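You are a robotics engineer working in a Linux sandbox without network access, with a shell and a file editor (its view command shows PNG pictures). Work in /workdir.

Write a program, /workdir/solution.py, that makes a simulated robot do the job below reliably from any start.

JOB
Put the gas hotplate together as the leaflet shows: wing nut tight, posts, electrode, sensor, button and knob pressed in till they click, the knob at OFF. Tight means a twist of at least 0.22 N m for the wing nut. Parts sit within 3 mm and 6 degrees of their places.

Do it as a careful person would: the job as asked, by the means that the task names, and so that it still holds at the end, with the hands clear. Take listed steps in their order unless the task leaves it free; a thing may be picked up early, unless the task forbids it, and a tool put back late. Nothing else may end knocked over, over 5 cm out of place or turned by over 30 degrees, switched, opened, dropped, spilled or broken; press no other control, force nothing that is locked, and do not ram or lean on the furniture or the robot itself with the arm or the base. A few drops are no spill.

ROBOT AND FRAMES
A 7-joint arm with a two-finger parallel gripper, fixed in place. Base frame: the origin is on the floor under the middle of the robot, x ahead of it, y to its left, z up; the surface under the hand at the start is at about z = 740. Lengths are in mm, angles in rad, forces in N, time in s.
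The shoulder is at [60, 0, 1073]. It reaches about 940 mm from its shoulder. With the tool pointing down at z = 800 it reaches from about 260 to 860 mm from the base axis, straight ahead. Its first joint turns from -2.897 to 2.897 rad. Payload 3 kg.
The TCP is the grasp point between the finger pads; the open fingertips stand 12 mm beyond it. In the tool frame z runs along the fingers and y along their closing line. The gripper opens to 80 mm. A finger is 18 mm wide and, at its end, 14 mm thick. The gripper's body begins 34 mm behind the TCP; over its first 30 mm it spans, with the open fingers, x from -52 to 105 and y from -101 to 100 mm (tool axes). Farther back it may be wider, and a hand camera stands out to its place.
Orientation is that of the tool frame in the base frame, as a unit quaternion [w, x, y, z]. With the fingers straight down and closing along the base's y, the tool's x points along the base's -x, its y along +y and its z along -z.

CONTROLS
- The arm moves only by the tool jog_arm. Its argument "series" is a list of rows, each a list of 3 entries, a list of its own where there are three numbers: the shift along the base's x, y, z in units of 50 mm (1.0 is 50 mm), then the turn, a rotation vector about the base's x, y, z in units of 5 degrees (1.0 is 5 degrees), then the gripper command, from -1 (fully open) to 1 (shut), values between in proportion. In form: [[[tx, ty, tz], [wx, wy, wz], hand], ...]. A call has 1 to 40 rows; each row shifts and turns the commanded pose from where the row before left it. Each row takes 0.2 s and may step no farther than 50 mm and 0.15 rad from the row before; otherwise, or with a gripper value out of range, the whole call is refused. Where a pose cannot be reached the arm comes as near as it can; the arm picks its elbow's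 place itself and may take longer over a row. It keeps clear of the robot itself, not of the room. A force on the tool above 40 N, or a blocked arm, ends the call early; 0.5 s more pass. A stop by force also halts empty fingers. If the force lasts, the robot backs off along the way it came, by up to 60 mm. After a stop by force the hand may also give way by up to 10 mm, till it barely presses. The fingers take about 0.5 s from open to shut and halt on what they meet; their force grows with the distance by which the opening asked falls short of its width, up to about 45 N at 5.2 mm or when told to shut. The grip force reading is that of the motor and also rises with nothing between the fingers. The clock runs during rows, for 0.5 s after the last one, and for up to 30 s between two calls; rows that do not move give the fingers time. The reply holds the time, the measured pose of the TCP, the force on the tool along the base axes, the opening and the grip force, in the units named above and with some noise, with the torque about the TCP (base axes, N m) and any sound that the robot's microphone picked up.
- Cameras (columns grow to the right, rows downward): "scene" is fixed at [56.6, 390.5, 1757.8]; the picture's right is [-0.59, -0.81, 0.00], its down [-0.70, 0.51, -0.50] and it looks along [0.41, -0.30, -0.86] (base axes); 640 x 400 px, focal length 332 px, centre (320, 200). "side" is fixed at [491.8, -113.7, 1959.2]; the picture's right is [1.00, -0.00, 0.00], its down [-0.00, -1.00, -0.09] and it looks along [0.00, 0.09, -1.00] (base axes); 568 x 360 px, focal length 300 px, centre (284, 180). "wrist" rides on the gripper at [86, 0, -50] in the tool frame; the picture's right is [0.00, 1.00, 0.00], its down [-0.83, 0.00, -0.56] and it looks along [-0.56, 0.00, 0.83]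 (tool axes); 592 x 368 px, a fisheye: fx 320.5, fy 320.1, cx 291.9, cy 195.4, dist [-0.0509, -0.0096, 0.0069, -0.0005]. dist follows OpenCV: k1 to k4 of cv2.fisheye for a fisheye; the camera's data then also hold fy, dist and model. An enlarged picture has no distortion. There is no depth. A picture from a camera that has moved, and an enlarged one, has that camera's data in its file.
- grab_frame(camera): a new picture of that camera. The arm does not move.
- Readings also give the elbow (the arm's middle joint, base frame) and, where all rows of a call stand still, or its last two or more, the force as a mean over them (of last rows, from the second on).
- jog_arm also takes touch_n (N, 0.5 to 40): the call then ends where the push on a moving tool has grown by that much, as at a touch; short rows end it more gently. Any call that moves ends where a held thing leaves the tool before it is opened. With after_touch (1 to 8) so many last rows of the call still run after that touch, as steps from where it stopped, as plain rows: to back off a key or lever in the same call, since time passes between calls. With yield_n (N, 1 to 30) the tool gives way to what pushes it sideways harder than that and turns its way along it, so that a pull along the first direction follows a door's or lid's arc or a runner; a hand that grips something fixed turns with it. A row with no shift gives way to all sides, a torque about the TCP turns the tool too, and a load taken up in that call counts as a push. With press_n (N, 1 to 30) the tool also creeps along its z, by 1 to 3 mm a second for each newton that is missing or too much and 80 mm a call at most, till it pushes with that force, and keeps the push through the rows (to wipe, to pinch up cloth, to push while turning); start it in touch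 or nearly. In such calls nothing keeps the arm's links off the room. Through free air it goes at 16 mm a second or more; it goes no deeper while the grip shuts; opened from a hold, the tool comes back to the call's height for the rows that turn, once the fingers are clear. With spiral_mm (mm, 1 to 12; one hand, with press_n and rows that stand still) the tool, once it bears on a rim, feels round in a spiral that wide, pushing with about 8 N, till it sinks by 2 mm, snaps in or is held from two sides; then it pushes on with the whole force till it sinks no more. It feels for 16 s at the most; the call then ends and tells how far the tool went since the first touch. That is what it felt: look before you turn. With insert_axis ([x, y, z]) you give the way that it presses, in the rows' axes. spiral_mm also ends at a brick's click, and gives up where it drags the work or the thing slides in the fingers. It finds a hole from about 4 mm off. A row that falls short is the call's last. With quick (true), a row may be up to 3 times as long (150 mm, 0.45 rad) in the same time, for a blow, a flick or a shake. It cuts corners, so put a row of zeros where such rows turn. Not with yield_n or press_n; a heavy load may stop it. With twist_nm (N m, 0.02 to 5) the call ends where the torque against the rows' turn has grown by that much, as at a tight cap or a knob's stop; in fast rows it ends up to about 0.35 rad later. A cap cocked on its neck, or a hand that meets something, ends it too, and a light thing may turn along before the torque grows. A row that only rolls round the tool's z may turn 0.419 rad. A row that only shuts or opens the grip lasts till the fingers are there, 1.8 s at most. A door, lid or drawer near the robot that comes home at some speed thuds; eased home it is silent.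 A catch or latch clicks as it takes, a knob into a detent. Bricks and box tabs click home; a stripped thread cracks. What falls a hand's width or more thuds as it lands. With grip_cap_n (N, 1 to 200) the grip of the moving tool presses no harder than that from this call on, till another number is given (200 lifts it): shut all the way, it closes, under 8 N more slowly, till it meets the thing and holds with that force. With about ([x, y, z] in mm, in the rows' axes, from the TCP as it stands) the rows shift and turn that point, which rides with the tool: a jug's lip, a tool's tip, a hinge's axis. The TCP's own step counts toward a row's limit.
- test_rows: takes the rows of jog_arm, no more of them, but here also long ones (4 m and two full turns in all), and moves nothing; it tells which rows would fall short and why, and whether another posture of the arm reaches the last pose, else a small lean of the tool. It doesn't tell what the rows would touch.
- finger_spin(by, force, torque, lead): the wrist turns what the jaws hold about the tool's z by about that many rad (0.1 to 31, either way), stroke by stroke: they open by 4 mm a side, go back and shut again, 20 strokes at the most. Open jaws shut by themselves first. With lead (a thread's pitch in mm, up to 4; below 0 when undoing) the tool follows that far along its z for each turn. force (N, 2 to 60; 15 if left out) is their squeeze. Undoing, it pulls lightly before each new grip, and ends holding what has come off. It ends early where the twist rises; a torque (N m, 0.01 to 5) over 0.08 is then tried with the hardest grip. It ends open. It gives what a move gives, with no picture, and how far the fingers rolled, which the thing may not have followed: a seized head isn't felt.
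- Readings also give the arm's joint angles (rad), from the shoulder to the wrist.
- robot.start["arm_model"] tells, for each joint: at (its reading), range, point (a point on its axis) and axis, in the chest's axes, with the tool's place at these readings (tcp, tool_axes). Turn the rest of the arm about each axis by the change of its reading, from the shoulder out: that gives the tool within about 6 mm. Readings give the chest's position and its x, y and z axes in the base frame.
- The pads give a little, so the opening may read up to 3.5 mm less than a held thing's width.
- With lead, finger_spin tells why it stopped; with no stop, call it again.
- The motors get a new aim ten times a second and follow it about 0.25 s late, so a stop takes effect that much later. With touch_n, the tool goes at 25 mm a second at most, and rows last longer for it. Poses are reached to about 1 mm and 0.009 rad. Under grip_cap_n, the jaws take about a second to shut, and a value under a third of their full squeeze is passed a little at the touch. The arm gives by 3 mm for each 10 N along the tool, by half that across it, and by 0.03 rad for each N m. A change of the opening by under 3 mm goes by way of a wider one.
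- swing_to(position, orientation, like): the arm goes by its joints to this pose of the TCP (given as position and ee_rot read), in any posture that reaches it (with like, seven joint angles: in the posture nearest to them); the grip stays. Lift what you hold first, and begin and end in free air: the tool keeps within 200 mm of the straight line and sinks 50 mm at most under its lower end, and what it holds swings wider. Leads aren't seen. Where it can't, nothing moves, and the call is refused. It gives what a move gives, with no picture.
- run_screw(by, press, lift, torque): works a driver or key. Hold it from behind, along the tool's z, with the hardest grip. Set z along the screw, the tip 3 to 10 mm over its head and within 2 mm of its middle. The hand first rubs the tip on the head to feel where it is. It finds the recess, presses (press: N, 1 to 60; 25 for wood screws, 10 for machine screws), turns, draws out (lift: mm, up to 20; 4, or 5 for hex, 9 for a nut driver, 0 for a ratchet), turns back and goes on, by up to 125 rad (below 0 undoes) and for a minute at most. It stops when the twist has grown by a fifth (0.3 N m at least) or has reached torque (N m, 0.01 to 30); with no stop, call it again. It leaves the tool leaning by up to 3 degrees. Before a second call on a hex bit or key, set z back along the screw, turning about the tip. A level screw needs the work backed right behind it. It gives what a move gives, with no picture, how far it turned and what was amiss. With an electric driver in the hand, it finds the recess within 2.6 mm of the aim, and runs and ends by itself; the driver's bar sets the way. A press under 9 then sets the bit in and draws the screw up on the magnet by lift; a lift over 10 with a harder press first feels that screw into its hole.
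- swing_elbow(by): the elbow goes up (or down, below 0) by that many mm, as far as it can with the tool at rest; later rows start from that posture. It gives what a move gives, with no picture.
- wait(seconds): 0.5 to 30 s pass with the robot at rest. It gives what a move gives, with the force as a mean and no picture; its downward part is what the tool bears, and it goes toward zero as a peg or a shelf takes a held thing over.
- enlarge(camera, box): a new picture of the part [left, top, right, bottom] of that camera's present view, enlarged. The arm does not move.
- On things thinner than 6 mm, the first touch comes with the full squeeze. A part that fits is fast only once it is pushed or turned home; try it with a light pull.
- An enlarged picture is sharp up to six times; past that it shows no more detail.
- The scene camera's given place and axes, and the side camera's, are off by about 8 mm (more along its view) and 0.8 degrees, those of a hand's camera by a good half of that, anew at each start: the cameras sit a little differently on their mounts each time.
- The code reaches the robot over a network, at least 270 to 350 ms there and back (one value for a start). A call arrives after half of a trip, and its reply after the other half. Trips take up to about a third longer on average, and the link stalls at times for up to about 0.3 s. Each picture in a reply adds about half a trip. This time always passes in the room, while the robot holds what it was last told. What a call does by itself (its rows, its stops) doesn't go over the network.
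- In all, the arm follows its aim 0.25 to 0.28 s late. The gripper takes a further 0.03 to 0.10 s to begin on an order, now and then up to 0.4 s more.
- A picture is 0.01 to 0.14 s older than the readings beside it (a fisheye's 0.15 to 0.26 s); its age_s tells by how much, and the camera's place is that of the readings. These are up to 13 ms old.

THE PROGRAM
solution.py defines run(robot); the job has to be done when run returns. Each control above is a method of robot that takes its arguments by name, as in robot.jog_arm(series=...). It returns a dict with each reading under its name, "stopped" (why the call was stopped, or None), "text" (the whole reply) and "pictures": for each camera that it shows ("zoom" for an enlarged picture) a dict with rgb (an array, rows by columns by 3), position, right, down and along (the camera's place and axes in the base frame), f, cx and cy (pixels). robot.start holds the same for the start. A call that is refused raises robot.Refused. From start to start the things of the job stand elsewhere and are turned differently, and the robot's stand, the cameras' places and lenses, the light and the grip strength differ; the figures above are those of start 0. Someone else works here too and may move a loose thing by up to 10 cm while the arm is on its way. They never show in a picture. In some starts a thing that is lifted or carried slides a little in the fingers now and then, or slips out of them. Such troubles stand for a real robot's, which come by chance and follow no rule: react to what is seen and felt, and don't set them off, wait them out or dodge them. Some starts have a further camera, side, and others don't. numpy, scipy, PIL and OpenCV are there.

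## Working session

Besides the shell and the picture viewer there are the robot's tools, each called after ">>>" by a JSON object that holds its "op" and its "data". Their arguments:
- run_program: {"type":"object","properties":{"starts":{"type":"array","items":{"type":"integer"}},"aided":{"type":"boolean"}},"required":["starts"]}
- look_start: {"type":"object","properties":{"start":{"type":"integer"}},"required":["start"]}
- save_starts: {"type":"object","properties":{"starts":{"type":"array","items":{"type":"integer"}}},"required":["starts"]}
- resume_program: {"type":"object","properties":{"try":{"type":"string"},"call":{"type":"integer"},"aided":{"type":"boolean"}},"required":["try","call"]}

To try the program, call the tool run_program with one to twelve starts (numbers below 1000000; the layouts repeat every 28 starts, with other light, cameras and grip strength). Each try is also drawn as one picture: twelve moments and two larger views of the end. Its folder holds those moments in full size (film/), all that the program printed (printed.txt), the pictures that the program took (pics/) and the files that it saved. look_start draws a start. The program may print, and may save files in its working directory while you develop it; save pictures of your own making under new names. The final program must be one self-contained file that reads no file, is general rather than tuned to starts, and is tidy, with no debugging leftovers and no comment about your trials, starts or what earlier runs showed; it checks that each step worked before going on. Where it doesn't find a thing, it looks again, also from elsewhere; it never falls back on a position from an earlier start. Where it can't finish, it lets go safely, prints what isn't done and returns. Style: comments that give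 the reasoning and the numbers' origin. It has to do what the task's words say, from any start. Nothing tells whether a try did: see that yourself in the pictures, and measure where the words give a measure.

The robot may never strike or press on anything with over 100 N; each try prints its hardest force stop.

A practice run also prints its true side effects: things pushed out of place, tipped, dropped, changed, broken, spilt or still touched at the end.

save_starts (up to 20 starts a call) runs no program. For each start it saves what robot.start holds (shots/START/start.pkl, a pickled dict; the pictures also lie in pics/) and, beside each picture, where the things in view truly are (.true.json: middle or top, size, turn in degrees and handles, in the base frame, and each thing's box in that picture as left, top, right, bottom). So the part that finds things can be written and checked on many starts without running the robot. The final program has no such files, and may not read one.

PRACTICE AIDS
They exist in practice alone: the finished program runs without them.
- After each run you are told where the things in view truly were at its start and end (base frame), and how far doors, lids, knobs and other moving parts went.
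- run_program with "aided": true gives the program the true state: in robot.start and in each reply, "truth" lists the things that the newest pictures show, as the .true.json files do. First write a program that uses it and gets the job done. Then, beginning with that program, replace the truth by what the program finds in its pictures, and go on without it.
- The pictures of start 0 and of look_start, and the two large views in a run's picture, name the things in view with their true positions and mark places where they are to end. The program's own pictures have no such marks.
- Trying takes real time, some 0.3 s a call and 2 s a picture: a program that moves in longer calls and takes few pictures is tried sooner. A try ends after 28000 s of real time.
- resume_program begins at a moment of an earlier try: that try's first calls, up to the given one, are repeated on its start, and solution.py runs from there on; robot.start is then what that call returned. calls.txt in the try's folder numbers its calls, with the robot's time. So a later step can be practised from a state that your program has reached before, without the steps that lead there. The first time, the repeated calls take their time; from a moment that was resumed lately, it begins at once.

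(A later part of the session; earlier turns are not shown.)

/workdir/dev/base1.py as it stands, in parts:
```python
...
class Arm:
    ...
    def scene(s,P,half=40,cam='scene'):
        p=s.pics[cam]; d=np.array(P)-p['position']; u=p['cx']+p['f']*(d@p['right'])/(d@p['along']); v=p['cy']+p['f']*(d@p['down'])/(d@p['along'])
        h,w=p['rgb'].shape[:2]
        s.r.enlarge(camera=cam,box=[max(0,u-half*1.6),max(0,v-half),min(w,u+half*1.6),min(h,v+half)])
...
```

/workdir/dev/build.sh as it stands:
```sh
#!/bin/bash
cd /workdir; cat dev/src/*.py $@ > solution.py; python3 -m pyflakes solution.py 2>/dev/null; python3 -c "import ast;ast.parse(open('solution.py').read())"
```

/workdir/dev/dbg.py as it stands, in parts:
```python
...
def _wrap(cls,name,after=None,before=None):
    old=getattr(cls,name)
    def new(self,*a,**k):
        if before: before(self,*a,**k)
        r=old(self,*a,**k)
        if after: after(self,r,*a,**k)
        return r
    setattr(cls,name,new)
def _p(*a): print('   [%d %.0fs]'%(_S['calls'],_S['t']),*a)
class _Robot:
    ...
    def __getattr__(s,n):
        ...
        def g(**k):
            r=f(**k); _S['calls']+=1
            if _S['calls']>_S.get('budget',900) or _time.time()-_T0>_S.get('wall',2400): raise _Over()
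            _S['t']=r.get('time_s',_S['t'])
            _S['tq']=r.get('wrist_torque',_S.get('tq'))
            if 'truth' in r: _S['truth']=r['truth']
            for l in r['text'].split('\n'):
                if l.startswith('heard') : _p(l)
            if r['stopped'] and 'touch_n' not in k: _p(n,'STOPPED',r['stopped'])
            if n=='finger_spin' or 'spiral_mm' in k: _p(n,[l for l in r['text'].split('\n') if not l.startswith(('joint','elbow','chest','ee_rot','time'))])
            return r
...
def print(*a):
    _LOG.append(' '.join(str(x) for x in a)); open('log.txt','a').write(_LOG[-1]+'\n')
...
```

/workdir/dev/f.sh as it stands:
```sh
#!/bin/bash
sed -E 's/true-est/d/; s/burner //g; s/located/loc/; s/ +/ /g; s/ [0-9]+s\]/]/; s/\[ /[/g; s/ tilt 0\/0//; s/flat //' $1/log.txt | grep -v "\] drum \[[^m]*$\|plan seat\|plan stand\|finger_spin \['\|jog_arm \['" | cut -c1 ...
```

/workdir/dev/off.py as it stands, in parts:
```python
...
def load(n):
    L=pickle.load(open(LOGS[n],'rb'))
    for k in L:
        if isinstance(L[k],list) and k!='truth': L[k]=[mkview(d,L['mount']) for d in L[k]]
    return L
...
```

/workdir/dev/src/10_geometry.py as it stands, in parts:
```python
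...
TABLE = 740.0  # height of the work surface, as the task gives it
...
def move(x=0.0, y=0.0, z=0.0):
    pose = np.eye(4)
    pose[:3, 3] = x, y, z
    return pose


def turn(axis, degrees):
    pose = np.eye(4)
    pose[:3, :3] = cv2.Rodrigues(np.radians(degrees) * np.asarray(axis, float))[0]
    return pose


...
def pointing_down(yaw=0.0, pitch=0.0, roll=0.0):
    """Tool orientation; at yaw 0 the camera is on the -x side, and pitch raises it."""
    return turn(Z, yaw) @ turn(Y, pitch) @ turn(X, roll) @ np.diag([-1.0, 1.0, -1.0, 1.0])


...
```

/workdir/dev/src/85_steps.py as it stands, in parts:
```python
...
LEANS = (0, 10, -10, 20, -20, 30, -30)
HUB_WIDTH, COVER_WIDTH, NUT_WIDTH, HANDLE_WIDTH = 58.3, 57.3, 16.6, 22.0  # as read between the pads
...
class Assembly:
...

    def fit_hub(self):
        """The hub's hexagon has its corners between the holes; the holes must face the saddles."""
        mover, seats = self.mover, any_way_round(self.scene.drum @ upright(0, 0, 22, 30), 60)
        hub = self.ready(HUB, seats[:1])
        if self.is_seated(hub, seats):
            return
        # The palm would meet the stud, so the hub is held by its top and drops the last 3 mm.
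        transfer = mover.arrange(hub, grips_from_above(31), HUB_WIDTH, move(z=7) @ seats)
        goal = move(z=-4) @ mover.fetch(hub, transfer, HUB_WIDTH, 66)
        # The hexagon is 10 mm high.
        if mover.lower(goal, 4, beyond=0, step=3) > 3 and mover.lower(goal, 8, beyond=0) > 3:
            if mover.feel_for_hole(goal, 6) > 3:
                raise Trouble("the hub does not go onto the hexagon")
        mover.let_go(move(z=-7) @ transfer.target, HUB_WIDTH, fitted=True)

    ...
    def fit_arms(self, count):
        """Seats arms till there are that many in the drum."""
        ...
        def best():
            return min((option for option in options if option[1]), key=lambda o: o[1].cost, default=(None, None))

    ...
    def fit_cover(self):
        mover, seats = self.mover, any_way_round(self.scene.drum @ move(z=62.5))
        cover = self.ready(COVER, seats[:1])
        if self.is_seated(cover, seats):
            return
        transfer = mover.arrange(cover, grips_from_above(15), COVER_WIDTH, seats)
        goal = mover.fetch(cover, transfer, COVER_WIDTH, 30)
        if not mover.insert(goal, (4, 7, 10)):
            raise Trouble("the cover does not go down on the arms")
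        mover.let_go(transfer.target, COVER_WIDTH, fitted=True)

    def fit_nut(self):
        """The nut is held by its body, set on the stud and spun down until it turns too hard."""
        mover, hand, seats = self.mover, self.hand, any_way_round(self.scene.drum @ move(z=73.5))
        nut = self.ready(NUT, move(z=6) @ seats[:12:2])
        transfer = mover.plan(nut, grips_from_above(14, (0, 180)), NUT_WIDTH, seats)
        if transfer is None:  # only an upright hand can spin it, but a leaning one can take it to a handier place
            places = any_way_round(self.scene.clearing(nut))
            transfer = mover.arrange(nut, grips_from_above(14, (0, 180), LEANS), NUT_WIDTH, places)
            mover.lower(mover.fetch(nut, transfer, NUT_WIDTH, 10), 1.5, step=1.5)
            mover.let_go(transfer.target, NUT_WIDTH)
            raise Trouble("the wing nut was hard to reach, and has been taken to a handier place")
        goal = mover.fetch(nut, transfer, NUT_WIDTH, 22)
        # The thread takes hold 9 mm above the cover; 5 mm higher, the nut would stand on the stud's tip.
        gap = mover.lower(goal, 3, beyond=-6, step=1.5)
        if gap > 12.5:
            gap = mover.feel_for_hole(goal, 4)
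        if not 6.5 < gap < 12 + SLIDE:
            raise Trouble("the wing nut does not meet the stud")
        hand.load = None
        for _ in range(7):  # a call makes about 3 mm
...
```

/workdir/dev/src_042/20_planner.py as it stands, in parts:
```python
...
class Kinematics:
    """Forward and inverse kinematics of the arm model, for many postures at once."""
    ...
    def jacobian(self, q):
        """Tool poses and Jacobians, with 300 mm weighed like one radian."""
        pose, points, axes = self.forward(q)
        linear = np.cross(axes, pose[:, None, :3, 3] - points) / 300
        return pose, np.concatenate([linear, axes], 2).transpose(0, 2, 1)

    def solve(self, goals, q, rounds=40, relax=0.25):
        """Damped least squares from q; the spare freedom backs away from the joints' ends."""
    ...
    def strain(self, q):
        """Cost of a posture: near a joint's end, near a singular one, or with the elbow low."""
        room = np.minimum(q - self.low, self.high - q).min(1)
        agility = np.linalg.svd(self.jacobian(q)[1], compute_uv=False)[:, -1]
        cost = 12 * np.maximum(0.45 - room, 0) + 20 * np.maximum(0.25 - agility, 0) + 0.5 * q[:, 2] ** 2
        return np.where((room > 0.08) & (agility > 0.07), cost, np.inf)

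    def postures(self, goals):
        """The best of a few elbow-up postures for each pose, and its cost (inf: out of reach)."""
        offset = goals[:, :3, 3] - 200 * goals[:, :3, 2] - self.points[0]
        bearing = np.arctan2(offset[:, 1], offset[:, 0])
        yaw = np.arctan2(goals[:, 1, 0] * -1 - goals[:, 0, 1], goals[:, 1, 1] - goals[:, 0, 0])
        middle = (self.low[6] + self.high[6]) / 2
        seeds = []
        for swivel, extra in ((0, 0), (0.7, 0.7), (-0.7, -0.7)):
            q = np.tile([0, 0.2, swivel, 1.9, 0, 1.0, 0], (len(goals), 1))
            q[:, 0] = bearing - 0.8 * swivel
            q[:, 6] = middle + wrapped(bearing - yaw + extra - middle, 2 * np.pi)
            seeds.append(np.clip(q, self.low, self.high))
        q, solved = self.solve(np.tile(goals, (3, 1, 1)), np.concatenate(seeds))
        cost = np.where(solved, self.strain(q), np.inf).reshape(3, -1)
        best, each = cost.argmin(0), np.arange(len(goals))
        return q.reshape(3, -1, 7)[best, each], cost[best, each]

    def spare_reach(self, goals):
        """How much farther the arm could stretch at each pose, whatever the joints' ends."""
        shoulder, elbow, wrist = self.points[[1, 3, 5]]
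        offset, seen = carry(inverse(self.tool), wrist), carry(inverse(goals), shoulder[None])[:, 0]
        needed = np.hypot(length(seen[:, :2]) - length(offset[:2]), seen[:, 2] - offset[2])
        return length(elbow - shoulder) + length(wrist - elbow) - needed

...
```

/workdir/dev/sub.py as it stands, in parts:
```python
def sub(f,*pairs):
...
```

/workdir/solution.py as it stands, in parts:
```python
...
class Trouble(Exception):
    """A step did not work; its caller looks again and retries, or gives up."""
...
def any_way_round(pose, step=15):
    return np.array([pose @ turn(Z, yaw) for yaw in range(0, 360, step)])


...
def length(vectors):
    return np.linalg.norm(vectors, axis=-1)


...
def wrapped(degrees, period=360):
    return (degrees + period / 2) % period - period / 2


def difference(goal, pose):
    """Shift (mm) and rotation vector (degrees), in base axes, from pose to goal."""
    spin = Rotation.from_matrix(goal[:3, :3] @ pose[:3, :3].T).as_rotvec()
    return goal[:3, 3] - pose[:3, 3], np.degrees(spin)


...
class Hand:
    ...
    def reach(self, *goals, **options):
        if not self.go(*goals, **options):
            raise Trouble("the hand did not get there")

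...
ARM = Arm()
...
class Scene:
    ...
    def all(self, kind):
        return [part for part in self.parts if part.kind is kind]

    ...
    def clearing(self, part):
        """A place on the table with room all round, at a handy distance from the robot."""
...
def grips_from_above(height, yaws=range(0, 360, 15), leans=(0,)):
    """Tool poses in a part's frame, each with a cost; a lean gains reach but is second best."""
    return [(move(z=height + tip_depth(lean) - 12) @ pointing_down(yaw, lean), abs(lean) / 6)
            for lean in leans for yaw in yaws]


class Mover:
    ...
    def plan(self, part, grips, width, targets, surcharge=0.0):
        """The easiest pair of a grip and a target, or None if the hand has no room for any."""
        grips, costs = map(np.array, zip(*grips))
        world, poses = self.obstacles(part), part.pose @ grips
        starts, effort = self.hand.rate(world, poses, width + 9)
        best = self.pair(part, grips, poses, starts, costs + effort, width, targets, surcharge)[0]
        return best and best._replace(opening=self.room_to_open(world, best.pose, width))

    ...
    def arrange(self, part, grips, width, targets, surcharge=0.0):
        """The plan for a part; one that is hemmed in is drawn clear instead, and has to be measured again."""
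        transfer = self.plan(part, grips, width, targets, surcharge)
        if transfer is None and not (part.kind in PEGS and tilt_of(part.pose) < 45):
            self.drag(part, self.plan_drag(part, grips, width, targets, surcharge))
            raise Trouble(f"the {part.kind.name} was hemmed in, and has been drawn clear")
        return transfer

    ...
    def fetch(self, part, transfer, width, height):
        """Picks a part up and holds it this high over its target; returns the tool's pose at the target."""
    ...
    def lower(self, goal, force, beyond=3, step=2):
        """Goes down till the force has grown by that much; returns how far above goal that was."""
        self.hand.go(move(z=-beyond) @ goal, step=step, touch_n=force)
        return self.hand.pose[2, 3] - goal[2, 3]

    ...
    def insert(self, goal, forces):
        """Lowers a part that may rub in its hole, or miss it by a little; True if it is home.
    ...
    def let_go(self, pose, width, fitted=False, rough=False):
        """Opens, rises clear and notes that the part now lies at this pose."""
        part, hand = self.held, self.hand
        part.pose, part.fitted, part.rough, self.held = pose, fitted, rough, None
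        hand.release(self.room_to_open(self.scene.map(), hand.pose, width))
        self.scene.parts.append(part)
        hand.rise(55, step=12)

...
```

```bash
cd /workdir; ls shots | tr '\n' ' '; cat > /tmp/c1.py <<'E'
exec(open('/workdir/dev/off.py').read())
np.set_printoptions(precision=2)
for n in (22,23):
    st=pickle.load(open(f'/workdir/shots/{n}/start.pkl','rb')); K=Kinematics(st); print(n,K.points[[0,1,3,5]],K.low,K.high)
    for r in (280,310,340,360,380,400,430):
        out=[]
        for lean in (0,10,20,30,45):
            P=np.array([move(r,0,TABLE+20)@turn(Y,lean)@pointing_down(y) for y in range(0,360,15)])
            q,c=K.postures(P); a,s=K.solve(move(z=70)@P,q,10,0); c2=np.where(s,np.maximum(c,K.strain(a)),np.inf); k=c.argmin()
            out.append('%d: %d/%d %.1f/%.1f'%(lean,np.isfinite(c).sum(),np.isfinite(c2).sum(),c.min(),c2.min()))
            if lean==0: q0=q[k]
        print(r,' | '.join(out),q0)
E
python3 /tmp/c1.py
```

```text
0 1 10 11 12 13 14 17 2 22 23 3 4 5 6 7 8 9 22 [[  59.9    -0.01 1072.9 ]
 [  59.9    -0.01 1072.9 ]
 [  29.69  -69.51 1390.6 ]
 [ 388.16 -211.98 1316.4 ]] [-2.86 -1.73 -2.86  0.1  -2.86 -0.58 -3.65] [2.86 1.73 2.86 3.04 2.86 3.12 2.08]
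280 0: 0/0 inf/inf | 10: 0/0 inf/inf | 20: 5/0 4.2/inf | 30: 24/24 2.9/4.1 | 45: 24/24 1.2/1.9 [-0.    0.2   0.    3.04  0.   -0.25 -0.  ]
310 0: 4/0 7.9/inf | 10: 5/0 5.2/inf | 20: 24/24 3.2/4.5 | 30: 24/22 2.2/3.0 | 45: 24/24 0.2/0.8 [ 0.58  0.43 -0.83  2.93 -1.32 -0.32 -3.35]
340 0: 4/0 6.4/inf | 10: 24/0 3.7/inf | 20: 24/22 2.4/3.4 | 30: 24/24 1.4/1.9 | 45: 24/24 0.0/0.0 [ 0.46  0.3  -0.13  2.84  1.47  0.04  1.74]
360 0: 24/0 5.4/inf | 10: 24/21 2.6/4.0 | 20: 24/22 1.7/2.7 | 30: 24/24 0.7/1.1 | 45: 24/24 0.0/0.0 [ 0.71  0.34 -0.39  2.81  1.39  0.13  1.83]
380 0: 24/0 4.8/inf | 10: 24/21 2.3/3.3 | 20: 24/24 1.3/1.9 | 30: 24/24 0.0/0.3 | 45: 24/24 0.0/0.0 [ 0.71  0.35 -0.42  2.77  1.27  0.15  1.66]
400 0: 24/21 3.7/5.3 | 10: 24/21 1.4/2.5 | 20: 24/24 0.6/1.1 | 30: 24/24 0.0/0.0 | 45: 24/24 0.0/0.0 [ 0.81  0.4  -0.54  2.72  1.24  0.21  1.7 ]
430 0: 24/21 2.6/3.7 | 10: 24/24 0.6/1.5 | 20: 24/24 0.0/0.0 | 30: 24/24 0.0/0.0 | 45: 24/24 0.0/0.0 [ 0.91  0.47 -0.66  2.65  1.2   0.3   1.74]
23 [[  60.1   -0.1 1073. ]
 [  60.1   -0.1 1073. ]
 [  89.8   31.8 1396.7]
 [ 353.7  304.3 1294.8]] [-2.86 -1.73 -2.86  0.1  -2.86 -0.58 -3.65] [2.86 1.73 2.86 3.04 2.86 3.12 2.08]
280 0: 0/0 inf/inf | 10: 0/0 inf/inf | 20: 5/0 4.2/inf | 30: 24/24 2.9/4.1 | 45: 24/24 1.2/1.9 [ 0.    0.2   0.    3.04  0.   -0.25  0.  ]
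310 0: 4/0 7.9/inf | 10: 5/0 5.2/inf | 20: 24/24 3.2/4.5 | 30: 24/22 2.2/3.0 | 45: 24/24 0.2/0.8 [ 0.58  0.43 -0.84  2.93 -1.32 -0.32 -3.35]
340 0: 4/0 6.4/inf | 10: 24/0 3.7/inf | 20: 24/22 2.4/3.4 | 30: 24/24 1.4/1.9 | 45: 24/24 0.0/0.0 [ 0.45  0.3  -0.13  2.84  1.47  0.04  1.74]
360 0: 24/0 5.4/inf | 10: 24/21 2.6/4.0 | 20: 24/22 1.7/2.7 | 30: 24/24 0.7/1.1 | 45: 24/24 0.0/0.0 [ 0.71  0.34 -0.39  2.81  1.39  0.13  1.83]
380 0: 24/0 4.8/inf | 10: 24/21 2.3/3.3 | 20: 24/24 1.3/1.9 | 30: 24/24 0.0/0.3 | 45: 24/24 0.0/0.0 [ 0.71  0.35 -0.42  2.77  1.27  0.15  1.66]
400 0: 24/21 3.8/5.3 | 10: 24/21 1.4/2.5 | 20: 24/24 0.6/1.1 | 30: 24/24 0.0/0.0 | 45: 24/24 0.0/0.0 [ 0.81  0.4  -0.53  2.72  1.24  0.21  1.7 ]
430 0: 24/21 2.6/3.7 | 10: 24/24 0.6/1.5 | 20: 24/24 0.0/0.0 | 30: 24/24 0.0/0.0 | 45: 24/24 0.0/0.0 [-0.91  0.47  0.65  2.65 -1.2   0.3  -3.31]
```

```bash
cd /workdir; cat > /tmp/c2.py <<'E'
exec(open('/workdir/dev/off.py').read())
np.set_printoptions(precision=2)
st=pickle.load(open(f'/workdir/shots/23/start.pkl','rb')); K=Kinematics(st)
ag=lambda q:np.linalg.svd(K.jacobian(q)[1],compute_uv=False)[:,-1]
for r in (280,300,320,340,360,380,400,430,800,830,850):
    out=[]
    for z in (15,90,200):
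        P=np.array([move(r,0,TABLE+z)@pointing_down(0)])
        q,s=K.solve(P,[[0,.3,0,2.5,0,.3,0]],40,0); q2,c=K.postures(P)
        out.append('%s %d ag %.3f (%.3f)'%(q[0,[1,3,5]],s[0],ag(q)[0],ag(q2)[0]))
    print(r,' | '.join(out))
E
python3 /tmp/c2.py
```

```text
280 [ 0.25  3.04 -0.28] 0 ag 0.192 (0.192) | [-0.65  3.04  0.43] 0 ag 0.434 (0.433) | [-1.12  3.04  1.02] 0 ag 0.450 (0.450)
300 [ 0.26  3.04 -0.24] 0 ag 0.196 (0.196) | [-0.35  3.04  0.26] 0 ag 0.282 (0.282) | [-0.92  3.04  0.89] 0 ag 0.459 (0.459)
320 [ 0.27  3.04 -0.19] 0 ag 0.196 (0.196) | [-0.23  3.04  0.21] 0 ag 0.214 (0.214) | [-0.78  3.04  0.8 ] 0 ag 0.463 (0.463)
340 [ 0.28  3.01 -0.15] 1 ag 0.189 (0.189) | [-0.15  3.04  0.2 ] 0 ag 0.179 (0.179) | [-0.66  3.04  0.75] 0 ag 0.464 (0.464)
360 [ 0.29  2.95 -0.1 ] 1 ag 0.182 (0.182) | [-0.1   3.03  0.21] 1 ag 0.166 (0.166) | [-0.57  3.    0.71] 1 ag 0.493 (0.493)
380 [ 0.3   2.9  -0.06] 1 ag 0.183 (0.183) | [-0.05  2.97  0.23] 1 ag 0.170 (0.170) | [-0.49  2.94  0.69] 1 ag 0.523 (0.495)
400 [ 0.32  2.84 -0.02] 1 ag 0.190 (0.190) | [-0.01  2.91  0.24] 1 ag 0.180 (0.180) | [-0.42  2.88  0.67] 1 ag 0.499 (0.499)
430 [0.35 2.76 0.04] 1 ag 0.209 (0.209) | [0.05 2.82 0.27] 1 ag 0.203 (0.203) | [-0.31  2.79  0.66] 1 ag 0.467 (0.467)
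800 [1.04 1.28 0.82] 1 ag 0.297 (0.297) | [0.89 1.34 0.91] 1 ag 0.308 (0.308) | [0.74 1.32 1.09] 1 ag 0.296 (0.296)
830 [1.17 1.03 0.94] 1 ag 0.217 (0.217) | [1.02 1.11 1.02] 1 ag 0.238 (0.238) | [0.87 1.08 1.19] 1 ag 0.224 (0.224)
850 [1.3  0.78 1.06] 1 ag 0.125 (0.125) | [1.13 0.9  1.11] 1 ag 0.166 (0.166) | [1.   0.86 1.29] 1 ag 0.148 (0.148)
```

```bash
cd /workdir; cat > /tmp/c3.py <<'E'
exec(open('/workdir/dev/off.py').read())
np.set_printoptions(precision=2)
st=pickle.load(open(f'/workdir/shots/23/start.pkl','rb')); K=Kinematics(st)
ag=lambda q:np.linalg.svd(K.jacobian(q)[1],compute_uv=False)[:,-1]
for r in (270,290,310,340,360,380):
  for lean in (0,-15):
    P=np.array([move(r,0,TABLE+15)@turn(Y,lean)@pointing_down(y) for y in range(0,360,30)]); N=60
    Q=np.random.uniform(K.low,K.high,(N*len(P),7)); Q[:,0]*=.3; Q[:,1]=.3; Q[:,2]*=.3; Q[:,3]=2.6; Q[:,5]=np.random.uniform(-.3,.4,len(Q))
    G=np.tile(P,(N,1,1)); q,s=K.solve(G,Q); c=np.where(s,K.strain(q),np.inf); a,s2=K.solve(move(z=70)@G,q,10,0); c2=np.where(s2,np.maximum(c,K.strain(a)),np.inf)
    k=c2.argmin() if np.isfinite(c2.min()) else c.argmin()
    q0,c0=K.postures(P); a0,s0=K.solve(move(z=70)@P,q0,10,0)
    print(r,lean,'yaws ok',np.isfinite(c.reshape(N,-1).min(0)).sum(),np.isfinite(c2.reshape(N,-1).min(0)).sum(),'%.1f %.1f'%(c[k],c2[k]),q[k],a[k],'ag %.2f %.2f'%(ag(q[k:k+1])[0],ag(a[k:k+1])[0]),'old solved above',(s0&np.isfinite(c0)).sum())
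E
python3 /tmp/c3.py
```

```text
270 0 yaws ok 12 5 5.9 6.3 [ 0.43  0.32 -0.08  2.84  2.24  0.03  0.73] [-0.88  0.16  1.05  2.8   2.65 -0.29  0.11] ag 0.11 0.10 old solved above 0
270 -15 yaws ok 12 0 4.4 inf [-1.07  0.35  0.72  2.93 -2.75  0.32 -2.37] [-0.12 -0.08  0.15  2.93 -2.86 -0.02 -1.52] ag 0.26 0.06 old solved above 0
290 0 yaws ok 12 12 5.3 5.3 [ 0.18  0.34  0.11  2.77  2.26 -0.05 -1.98] [-0.78  0.2   0.95  2.74  2.62 -0.32 -2.48] ag 0.10 0.13 old solved above 0
290 -15 yaws ok 12 0 3.8 inf [-1.01  0.36  0.68  2.88 -2.71  0.29 -0.83] [-0.65 -0.03  0.69  2.86 -2.86 -0.04  0.11] ag 0.26 0.04 old solved above 0
310 0 yaws ok 12 12 3.9 5.0 [ 0.    0.38 -0.23  2.68 -2.36 -0.12 -3.09] [ 0.72  0.24 -0.88  2.68 -2.59 -0.35 -2.76] ag 0.11 0.15 old solved above 0
310 -15 yaws ok 12 0 3.1 inf [-0.97  0.37  0.65  2.83 -2.65  0.27 -2.97] [-1.12  0.02  1.02  2.83 -2.86 -0.04 -2.42] ag 0.25 0.03 old solved above 0
340 0 yaws ok 12 12 3.3 4.9 [ 0.15  0.44 -0.35  2.59 -2.34 -0.2  -3.06] [ 0.7   0.31 -0.86  2.6  -2.52 -0.41 -2.82] ag 0.13 0.19 old solved above 0
340 -15 yaws ok 12 9 2.5 6.6 [ 0.99  0.42 -0.66  2.77  2.51  0.26 -1.06] [ 1.05  0.07 -0.78  2.81  2.42 -0.03 -1.09] ag 0.25 0.07 old solved above 0
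360 0 yaws ok 12 12 3.1 4.4 [ 0.15  0.47 -0.29  2.48 -2.57 -0.24 -3.28] [ 0.48  0.31 -0.59  2.5  -2.71 -0.41 -3.11] ag 0.19 0.22 old solved above 10
360 -15 yaws ok 12 9 2.2 6.2 [ 0.91  0.43 -0.6   2.71  2.46  0.23 -1.56] [ 0.88  0.1  -0.59  2.79  2.24 -0.03 -1.42] ag 0.23 0.07 old solved above 0
380 0 yaws ok 12 11 2.7 3.9 [-1.74  1.26  1.19  2.76 -1.81  1.14 -1.61] [-1.87  1.21  1.45  2.83 -1.57  1.19 -1.68] ag 0.47 0.47 old solved above 10
380 -15 yaws ok 12 7 3.6 5.1 [ 1.82  1.2  -1.1   2.84  2.19  0.96 -3.26] [ 1.98  1.11 -1.39  2.94  1.91  0.94 -3.16] ag 0.40 0.36 old solved above 0
```

```bash
cd /workdir; cat > /tmp/p.py <<'E'
import sys; sys.path.insert(0,'/workdir/dev')
from sub import sub
sub('20_planner.py',(('''        seeds = []
        for swivel''','''    def spare_reach'''),
'''        best, least = np.zeros((len(goals), 7)), np.full(len(goals), np.inf)
        # Close to the base the elbow would fold too far, unless the wrist is rolled round to face inward.
        for swivel, roll in ((0, 0), (0.7, 0), (-0.7, 0), (0, 2.4), (0, -2.4)):
            wanted = (least > 4.5) & (length(offset[:, :2]) < 350) if roll else np.full(len(goals), True)
            if wanted.any():
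                q = np.tile([0, 0.4, 0, 2.6, roll, -0.1, 0] if roll else [0, 0.2, swivel, 1.9, 0, 1, 0], (len(goals), 1))
                q[:, 0] = bearing - 0.8 * swivel
                q[:, 6] = middle + wrapped(bearing - yaw + swivel - roll - middle, 2 * np.pi)
                q, solved = self.solve(goals[wanted], np.clip(q[wanted], self.low, self.high))
                cost = np.where(solved, self.strain(q) + bool(roll), np.inf)
                best[wanted] = np.where((cost < least[wanted])[:, None], q, best[wanted])
                least[wanted] = np.minimum(cost, least[wanted])
        return best, least

'''))
sub('85_steps.py',
(('''        transfer = mover.plan(nut, grips''','''        goal = mover.fetch(nut, transfer, NUT_WIDTH, 22)'''),
'''        transfer = self.plan_upright(nut, NUT_WIDTH, seats, 14, (0, 180))
'''),
('mover.arrange(hub, grips_from_above(31), HUB_WIDTH, move(z=7) @ seats)','self.plan_upright(hub, HUB_WIDTH, move(z=7) @ seats, 31)'),
('mover.arrange(cover, grips_from_above(15), COVER_WIDTH, seats)','self.plan_upright(cover, COVER_WIDTH, seats, 15)'),
('''    def fit_hub(self):''','''    def plan_upright(self, part, width, seats, height, yaws=range(0, 360, 15)):
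        """Work on the stud takes an upright hand; if need be, a leaning one first brings the part within its reach."""
        mover = self.mover
        transfer = mover.plan(part, grips_from_above(height, yaws), width, seats)
        if transfer is None:
            places = any_way_round(self.scene.clearing(part))
            transfer = mover.arrange(part, grips_from_above(height, yaws, LEANS), width, places)
            mover.lower(mover.fetch(part, transfer, width, 10), 1.5, step=1.5)
            mover.let_go(transfer.target, width)
            raise Trouble(f"the {part.kind.name} was hard to reach, and has been taken to a handier place")
        return transfer

    def fit_hub(self):'''))
E
python3 /tmp/p.py; python3 /tmp/c1.py | sed -n 5,11p; cat > dev/only.py <<'E'

def leaflet_steps(job):
    def near():
        for a in job.scene.all(ARM): a.put_off=1
        job.fit_arms(1)
    return [("survey",job.look_round),("hub",job.fit_hub),("arm",near)]
_wrap(Hand,'go',lambda s,r,*g,**k:abs(s.q[4])>1.5 and _p('go',r,'err',*difference(g[-1],s.pose),'q',(s.q*10)))
_wrap(Hand,'swing',lambda s,r,g,q:abs(q[4])>1.5 and _p('swing err',*difference(g,s.pose),'dq',(s.q-q)*10))
E
sed -i "s/'wall',2400/'wall',4500/" dev/dbg.py; dev/build.sh dev/dbg.py dev/only.py; echo "_S['per step']=70" >> solution.py
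```

```text
280 0: 24/18 5.5/7.2 | 10: 24/0 3.8/inf | 20: 5/0 4.2/inf | 30: 24/24 2.9/4.1 | 45: 24/24 1.2/1.9 [ 0.09  0.33  0.14  2.75  2.51 -0.08  1.63]
310 0: 24/24 4.2/5.2 | 10: 24/0 4.2/inf | 20: 24/24 3.2/4.5 | 30: 24/22 2.2/3.0 | 45: 24/24 0.2/0.8 [-0.05  0.38  0.24  2.66  2.48 -0.15  1.61]
340 0: 24/24 4.0/4.8 | 10: 24/0 3.7/inf | 20: 24/22 2.4/3.4 | 30: 24/24 1.4/1.9 | 45: 24/24 0.0/0.0 [-0.16  0.43  0.33  2.57  2.46 -0.22  1.6 ]
360 0: 24/24 4.1/4.6 | 10: 24/21 2.6/4.0 | 20: 24/22 1.7/2.7 | 30: 24/24 0.7/1.1 | 45: 24/24 0.0/0.0 [-0.17  0.46  0.31  2.48  2.57 -0.26  1.7 ]
380 0: 24/24 3.9/4.3 | 10: 24/21 2.3/3.3 | 20: 24/24 1.3/1.9 | 30: 24/24 0.0/0.3 | 45: 24/24 0.0/0.0 [-0.21  0.5   0.34  2.41  2.57 -0.3   1.69]
400 0: 24/15 3.7/4.6 | 10: 24/21 1.4/2.5 | 20: 24/24 0.6/1.1 | 30: 24/24 0.0/0.0 | 45: 24/24 0.0/0.0 [ 0.81  0.4  -0.54  2.72  1.24  0.21  1.7 ]
430 0: 24/21 2.6/3.7 | 10: 24/24 0.6/1.5 | 20: 24/24 0.0/0.0 | 30: 24/24 0.0/0.0 | 45: 24/24 0.0/0.0 [ 0.91  0.47 -0.66  2.65  1.2   0.3   1.74]
```

>>> {"op": "run_program", "data": {"starts": [22,23]}}

```text
start 22: the program ran to its end; ended at 302 s after 145 calls; force stops 0; side effects: none; picture: runs/046_start22/film.png
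truly, at the start (base frame, mm): gas hotplate drum middle [344.0, -401.0, 784.0], turned -135.0 degrees; burner hub middle [494.0, -251.0, 754.0], turned -95.0 degrees; burner arm middle [207.0, -231.0, 747.0], turned 32.0 degrees; burner arm middle [148.0, -530.0, 762.0], turned -135.0 degrees; burner arm middle [-12.0, -664.0, 747.0], turned -87.0 degrees; burner arm middle [88.0, -364.0, 747.0], turned -171.0 degrees; burner arm middle [19.0, -473.0, 747.0], turned 93.0 degrees; burner arm middle [340.0, -666.0, 751.0], turned 51.0 degrees; burner cover middle [567.0, 85.0, 745.0], turned 122.0 degrees; crepe plate middle [637.0, -157.0, 752.0], turned -133.0 degrees; wing nut middle [403.0, -96.0, 749.0], turned -135.0 degrees; plate post middle [139.0, -662.0, 788.0], turned -136.0 degrees; plate post middle [170.0, -694.0, 788.0], turned -136.0 degrees; plate post middle [202.0, -726.0, 788.0], turned -136.0 degrees; spark electrode middle [107.0, -630.0, 776.0], turned -136.0 degrees; flame sensor middle [76.0, -597.0, 776.0], turned -136.0 degrees
truly, at the end (base frame, mm): gas hotplate drum middle [344.0, -401.0, 784.0], turned -135.0 degrees; burner hub middle [372.0, -428.0, 776.0], turned -135.0 degrees; burner arm middle [262.0, -181.0, 747.0], turned 32.0 degrees; burner arm middle [148.0, -530.0, 762.0], turned -135.0 degrees; burner arm middle [-12.0, -664.0, 747.0], turned -87.0 degrees; burner arm middle [88.0, -364.0, 747.0], turned -171.0 degrees; burner arm middle [19.0, -473.0, 747.0], turned 93.0 degrees; burner arm middle [340.0, -666.0, 751.0], turned 51.0 degrees; burner cover middle [567.0, 85.0, 745.0], turned 122.0 degrees; crepe plate middle [637.0, -157.0, 752.0], turned -133.0 degrees; plate post middle [139.0, -662.0, 788.0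], turned -136.0 degrees; plate post middle [170.0, -694.0, 788.0], turned -136.0 degrees; plate post middle [202.0, -726.0, 788.0], turned -136.0 degrees; spark electrode middle [107.0, -630.0, 776.0], turned -136.0 degrees; flame sensor middle [76.0, -597.0, 776.0], turned -136.0 degrees; gas knob middle [501.0, 11.0, 751.0], turned 17.0 degrees
['!!! OVER BUDGET'] drops 0 troubles 1    [145 301s] end cpu 52 mem 297

start 23: the program ran to its end; ended at 300 s after 154 calls; force stops 0; side effects: none; picture: runs/046_start23/film.png
truly, at the start (base frame, mm): gas hotplate drum middle [566.0, -106.0, 784.0], turned -88.0 degrees; burner hub middle [340.0, 121.0, 754.0], turned 66.0 degrees; burner arm middle [598.0, -355.0, 762.0], turned -136.0 degrees; burner arm middle [334.0, -280.0, 747.0], turned 107.0 degrees; burner arm middle [742.0, -307.0, 747.0], turned -23.0 degrees; burner arm middle [358.0, -376.0, 747.0], turned 31.0 degrees; burner arm middle [606.0, -525.0, 747.0], turned 26.0 degrees; burner arm middle [743.0, -418.0, 747.0], turned 96.0 degrees; burner cover middle [367.0, 433.0, 745.0], turned -174.0 degrees; crepe plate middle [577.0, 294.0, 752.0], turned -94.0 degrees; wing nut middle [336.0, 265.0, 749.0], turned -13.0 degrees; plate post middle [587.0, -444.0, 788.0], turned -90.0 degrees; plate post middle [632.0, -443.0, 788.0], turned -90.0 degrees; plate post middle [677.0, -443.0, 788.0], turned -90.0 degrees; spark electrode middle [542.0, -444.0, 776.0], turned -90.0 degrees; flame sensor middle [497.0, -444.0, 776.0], turned -90.0 degrees
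truly, at the end (base frame, mm): gas hotplate drum middle [566.0, -106.0, 784.0], turned -88.0 degrees; burner hub middle [604.0, -105.0, 776.0], turned 148.0 degrees; burner arm middle [598.0, -355.0, 762.0], turned -136.0 degrees; burner arm middle [603.0, -41.0, 792.0], turned 92.0 degrees; burner arm middle [742.0, -307.0, 747.0], turned -23.0 degrees; burner arm middle [358.0, -376.0, 747.0], turned 31.0 degrees; burner arm middle [606.0, -525.0, 747.0], turned 26.0 degrees; burner arm middle [743.0, -418.0, 747.0], turned 96.0 degrees; burner cover middle [367.0, 433.0, 745.0], turned -174.0 degrees; crepe plate middle [577.0, 294.0, 752.0], turned -94.0 degrees; wing nut middle [336.0, 265.0, 749.0], turned -13.0 degrees; plate post middle [587.0, -444.0, 788.0], turned -90.0 degrees; plate post middle [632.0, -443.0, 788.0], turned -90.0 degrees; plate post middle [677.0, -443.0, 788.0], turned -90.0 degrees; spark electrode middle [542.0, -444.0, 776.0], turned -90.0 degrees; flame sensor middle [497.0, -444.0, 776.0], turned -90.0 degrees
[] drops 0 troubles 2    [149 300s] end cpu 33 mem 229
```

```bash
cd /workdir; for s in 22 23; do dev/f.sh runs/045_start$s 130 | sed -n '/survey: done/,$p'; done
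```

```text
sed: can't read runs/045_start22/log.txt: No such file or directory
sed: can't read runs/045_start23/log.txt: No such file or directory
```

```bash
cd /workdir; ls runs | tail -5; for s in 22 23; do dev/f.sh runs/046_start$s 130 | sed -n '/survey: done/,$p'; done
```

```text
044_start19
044_start22
044_start23
046_start22
046_start23
survey: done
 [40] loc hub [-39. 211. 28.] 
 [40] grasp hub cost 10.9 tilt 30 open 80 
 [42] swing err [-0.2 0. -0.4] [0.1 -0. 0.2] dq [0.7 -0. -0.7 0. 0.1 -0.1 -0. ]
 [43] go True err [-0.6 -0.4 -0. ] [0.3 0. 0.1] q [-5.5 3.1 -0.4 24. -16.7 2.6 -9.6]
 [45] go True err [-0.2 0.3 -0.4] [0.1 -0. 0.2] q [-5.5 4.7 -0.2 23.1 -18.9 2.8 -7.2]
 [46] go True err [-0.2 0. -0.5] [0.1 -0.1 0. ] q [-5.5 4.7 -0.2 23.1 -18.9 2.8 -7.2]
 [46] held w 58.1
 [47] go True err [-0.2 -0.4 -0.4] [0.1 -0. 0.1] q [-5.4 4. -0.4 23.5 -18. 2.7 -8.2]
 [52] lower 1.5 N gap 0.2 [0. -0.6 -0.2] w 58.1
hub: the hub was hard to reach, and has been taken to a handier place
 [60] loc hub [-234. -456. 28.] 
 [60] grasp hub cost 4.3 tilt 0 open 80 
 [65] held w 58.3
 [71] lower 4.0 N gap 8.7 [0. 0.3 -1.4] w 58.3
 [72] lower 8.0 N gap -0.1 [-0.9 0.7 -0.7] w 58.3
hub: done
 [76] plate at 
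 [81] loc arm [-251. 22. 7.] roll 270 True 
 [81] plan drag
 [81] drag arm cost 14.2 tilt 0 [-5. 91.9 0. ]
 [84] swing err [-0.2 -0.2 -0.2] [-0. -0.1 -0.2] dq [-0.4 0.1 0.5 0. -0.4 -0.1 0.4]
 [84] swing err [-0.2 -0.2 -0.2] [-0. -0.1 -0.2] dq [-0.4 0.1 0.5 0. -0.4 -0.1 0.4]
 [85] go True err [0.5 -0.8 0.1] [-0.2 0.1 -0.1] q [-14.6 3.8 6.5 26.2 23.2 -3.1 -24.1]
 [86] go False err [-0.6 -0.5 -7.1] [-0.1 0. -0.1] q [-12.9 4.1 5. 26.3 22.3 -2.4 -22.9]
 [86] lower 2.0 N gap 0.1 [-0.1 -0.2 0.1] w 0.2
 [87] go True err [1. 0.4 -1.9] [0.1 -0. 0.1] q [-12.8 4.1 4.9 26.3 22.3 -2.4 -22.9]
 [87] press [0.3 0.3 5.7]
 [88] go False err [50.3 56.4 -1.9] [0.2 -0.1 0.1] q [-12. 4. 4.7 26.4 22.4 -2.3 -22.2]
 [89] go True err [-0.6 0. 1.7] [0.1 -0. -0. ] q [-15.9 3.2 8.3 26.3 24.4 -3.8 -24.8]
 [90] go True err [-0.2 -0.4 2.9] [0.1 -0. -0. ] q [-19.4 2.2 11.3 26. 27.1 -4.9 -27.9]
 [96] search arm 20 0
 [98] search arm 130 0
 [105] find 1 arm 120 3 0.62 [-251. 42. 5.] 
 [112] find 2 arm 20 3 0.41 [-251. 43. 5.] 
 [112] loc arm [-251. 43. 5.] roll 180 False 
 [112] plan drag
 [112] drag arm cost 14.0 tilt 0 [4.6 53.8 0. ]
 [115] swing err [-0.1 0.4 -0.3] [0. 0.1 0.2] dq [-0.3 0. 0.3 0. -0.1 -0. 0.1]
 [115] swing err [-0.1 0.4 -0.3] [0. 0.1 0.2] dq [-0.3 0. 0.3 0. -0.1 -0. 0.1]
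 [116] go True err [-1.6 1.1 0.1] [-0.1 0.1 0.2] q [-15. 3.6 6.8 26.2 23.9 -3.2 -24.8]
 [117] go True err [0.1 0.4 -0.2] [0. 0.1 0.2] q [-12.8 4. 4.8 26.3 22.7 -2.3 -23.2]
 [117] lower 2.0 N gap -6.8 [-0.6 0. -0.5] w 0.0
 [118] go True err [-0.3 -0.7 0.8] [0. 0.1 0.2] q [-16.6 3.2 8.3 26.2 24.7 -3.8 -25.8]
 [119] go True err [-0.3 -0.3 1.5] [0. 0.1 0. ] q [-19.9 2. 11. 25.9 27.6 -4.9 -29.1]
 [122] search arm 130 1
 [126] loc arm [-251. 43. 7.] roll 270 True 
 [126] plan drag
 [126] drag arm cost 13.5 tilt 0 [4.6 53.8 0. ]
 [130] swing err [-0.2 -0.6 -0. ] [0.1 -0.1 0. ] dq [-0.1 0. 0.2 0. -0.1 -0. 0.2]
 [130] swing err [-0.2 -0.6 -0. ] [0.1 -0.1 0. ] dq [-0.1 0. 0.2 0. -0.1 -0. 0.2]
 [131] go True err [-0. -0. 0.4] [-0. -0.1 0. ] q [-13.8 3.6 6.6 26.6 22.7 -2.9 -22.6]
 [132] go False err [-0.4 0.3 -7.5] [0.2 -0.2 0. ] q [-11.7 3.8 4.8 26.8 21.7 -2.1 -21.2]
 [132] lower 2.0 N gap 0.5 [-0.3 0.3 0.5] w 0.0
 [133] go True err [0.1 0.2 -1.7] [0. 0.1 -0. ] q [-11.7 3.8 4.7 26.8 21.7 -2.1 -21.2]
 [133] press [-1. 0.3 8.3]
 [134] go True err [1.6 0.4 -1.6] [0.1 0.1 0.1] q [-9.6 3.9 4.6 26.6 22.1 -2.1 -19.7]
 [135] go True err [-0.4 -0.4 1.5] [-0. -0. -0.1] q [-13.8 3.2 8.4 26.4 24.2 -3.7 -22.4]
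 [136] go True err [-0.1 -0.7 2.7] [0. 0. 0.] q [-15.6 2.7 9.9 26.3 25.6 -4.3 -23.9]
 [142] loc arm [-248. 96. 7.] roll 270 True 
 [142] grasp arm cost 4.6 tilt 45 open 38 
!!! OVER BUDGET
 [145] end cpu 52 mem 297
survey: done
 [39] loc hub [-258. 233. 28.] 
 [39] grasp hub cost 9.9 tilt 0 open 80 
 [42] swing err [-0.3 -0. -0.4] [0.1 -0. -0. ] dq [-0.1 0. 0.1 0. -0.1 -0. 0.1]
 [42] swing err [-0.3 -0. -0.4] [0.1 -0. -0. ] dq [-0.1 0. 0.1 0. -0.1 -0. 0.1]
 [44] go True err [-1.1 0.2 0.3] [-0. 0. -0.2] q [1.4 4.5 4. 24.8 25.3 -3. 17.3]
 [45] go True err [-1. 0.3 0.1] [-0.1 0. -0.2] q [1.5 4.5 4. 24.8 25.3 -3. 17.3]
 [45] held w 58.1
 [46] go True err [-1.1 0.3 0.2] [-0. 0. -0.2] q [0.3 3.9 5. 24.8 25.9 -3.6 16.6]
 [47] go True err [0. 1.3 -0. ] [-0. 0. -0.2] q [-2.7 2.1 7.5 24.8 28.6 -5.3 13.5]
 [48] swing err [0.1 0.1 -0.2] [0. -0.1 -0.3] dq [0.2 -0. -0.3 -0.2 0.7 0. -0.8]
 [49] swing err [0. -0.9 1.4] [0.1 -0.4 0.2] dq [0.1 0. -0.1 0.1 -0.3 -0. 0.4]
 [54] lower 4.0 N gap 11.4 [0.4 -0.5 -0.6] w 58.1
 [55] lower 8.0 N gap 9.9 [-0.2 0.5 -0.9] w 58.1
 [56] jog_arm STOPPED stopped in row 7: it sank and bears again, or is held from two sides; the commanded pose is now the measured
 [56] spiral gap 9.0
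hub: the hub does not go onto the hexagon
 [60] swing err [0.1 0.5 1. ] [0.1 0. 0.1] dq [0.6 -0. -0.6 -0. 0.1 0.1 -0.1]
 [61] swing err [-0.4 0.2 -0.5] [0.1 -0.1 -0. ] dq [-0.3 0. 0.3 0. -0.2 -0.1 0.2]
 [61] swing err [-0.4 0.2 -0.5] [0.1 -0.1 -0. ] dq [-0.3 0. 0.3 0. -0.2 -0.1 0.2]
 [62] swing err [0.1 -0.5 0.4] [-0.1 -0.1 0.1] dq [-0.3 0.1 0.3 0. -0.1 -0. 0.1]
 [62] swing err [0.1 -0.5 0.4] [-0.1 -0.1 0.1] dq [-0.3 0.1 0.3 0. -0.1 -0. 0.1]
 [62] swing err [0.1 -0.5 0.4] [-0.1 -0.1 0.1] dq [-0.3 0.1 0.3 0. -0.1 -0. 0.1]
 [63] go True err [-0.3 -0.2 -0.5] [-0.2 0.1 0.2] q [0.2 3.9 5.1 24.8 25.9 -3.6 16.6]
 [64] go False err [-0.3 0.1 -5.5] [-0.1 -0.1 0.1] q [1.3 4.4 4.2 24.8 25.3 -3. 17.3]
 [64] lower 3.0 N gap 2.5 [0.4 -0.4 -1.2] w 58.1
 [65] go True err [0.8 -0.4 -0.1] [0. 0. 0.] q [1.3 4.4 4.2 24.8 25.3 -3. 17.3]
 [66] go True err [0.7 0. 0.5] [0. 0. 0.] q [-1.1 3.2 6.3 24.9 26.9 -4.3 15.5]
 [70] loc hub [-258. 233. 28.] 
 [70] grasp hub cost 10.0 tilt 0 open 80 
 [72] swing err [-0.2 0.1 0.1] [-0. -0.1 -0.1] dq [0. 0. -0. -0. 0.1 -0. -0.1]
 [74] go True err [-0.2 0. -0.2] [-0. -0.1 0. ] q [0.6 4.6 5.2 25.1 23.7 -3.2 15. ]
 [75] go True err [-0.1 -0.1 -0.6] [0.1 -0.1 0. ] q [0.6 4.6 5.2 25.1 23.7 -3.2 15. ]
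 [75] held w 58.3
 [76] go True err [-0.1 0.1 -0.2] [-0. -0.1 0. ] q [-0.8 4.1 6.4 25.1 24.5 -3.8 14.1]
 [77] go True err [0.2 0.3 -1. ] [0.1 -0.1 0. ] q [-2. 3.6 7.6 25.1 25.4 -4.4 13. ]
 [78] swing err [-0.4 0.1 0.1] [0. -0.3 0. ] dq [-0.3 0.1 0.4 0.1 -0.4 -0.1 0.4]
 [83] lower 4.0 N gap 11.6 [-1.8 0.6 -2. ] w 57.9
 [84] lower 8.0 N gap 12.5 [-1.4 -0.1 -0.8] w 57.9
 [85] jog_arm STOPPED stopped in row 7: it sank and bears again, or is held from two sides; the commanded pose is now the measured
 [85] spiral gap 0.6
hub: done
 [89] plate at 
 [93] loc arm [-272. -166. 7.] roll 270 True 
 [93] grasp arm cost 2.1 tilt 12 open 38 
 [98] held w 12.4
 [101] swing err [0.3 -0.3 0. ] [-0. -0. -0.3] dq [-0.2 0. 0.2 0. -0. 0. 0. ]
 [102] go True err [0.1 0.4 -2.4] [-0.1 0.1 -0.2] q [7.4 4.8 0.9 23.4 -20.2 12.5 -3.2]
 [103] go False err [-0.6 0.2 -7.9] [-0. -0. -0.1] q [7.4 5.4 0.9 23.1 -20.2 12.6 -2.9]
 [103] lower 3.0 N gap 7.9 [-0.5 0.2 0.6] w 11.9
 [104] go False err [-0.5 0.2 -27.9] [-0. -0. -0.1] q [7.4 5.4 0.9 23.1 -20.2 12.6 -2.9]
 [104] lower 1.5 N gap 19.9 [-0.1 -0.4 2.1] w 11.9
 [105] go True err [0. 0. 0.1] [0. 0. 0.] q [7.4 5.4 0.9 23.1 -20.2 12.6 -2.9]
 [106] go True err [0. 0.3 1.1] [-0. -0.2 -0. ] q [7.3 3.9 0.9 23.7 -20. 12.2 -3.7]
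 [106] plan bed
 [106] grasp arm cost 2.0 tilt 65 open 39 
 [107] go True err [0.1 0.2 1.2] [0. 0. 0.] q [7.3 3.9 0.9 23.7 -20. 12.2 -3.7]
 [108] go True err [-0.5 0.6 2. ] [-0. -0.2 -0. ] q [7.2 3.2 0.9 23.9 -19.8 11.9 -4.2]
arm: the fingers missed the arm
 [125] search arm 20 0
 [127] search arm 130 1
 [131] loc arm [-8. 310. 25.] roll 0 False 
 [131] grasp arm cost 0.4 tilt 7 open 39 
 [136] held w 13.2
 [142] lower 4.0 N gap 10.1 [-1.9 0.2 -0.2] w 13.2
 [143] lower 7.0 N gap 10.0 [-0.4 -0.2 -0.4] w 13.2
 [144] lower 10.0 N gap 3.4 [-0.9 -0.1 -0.1] w 13.2
arm: done
 [149] end cpu 33 mem 229
```

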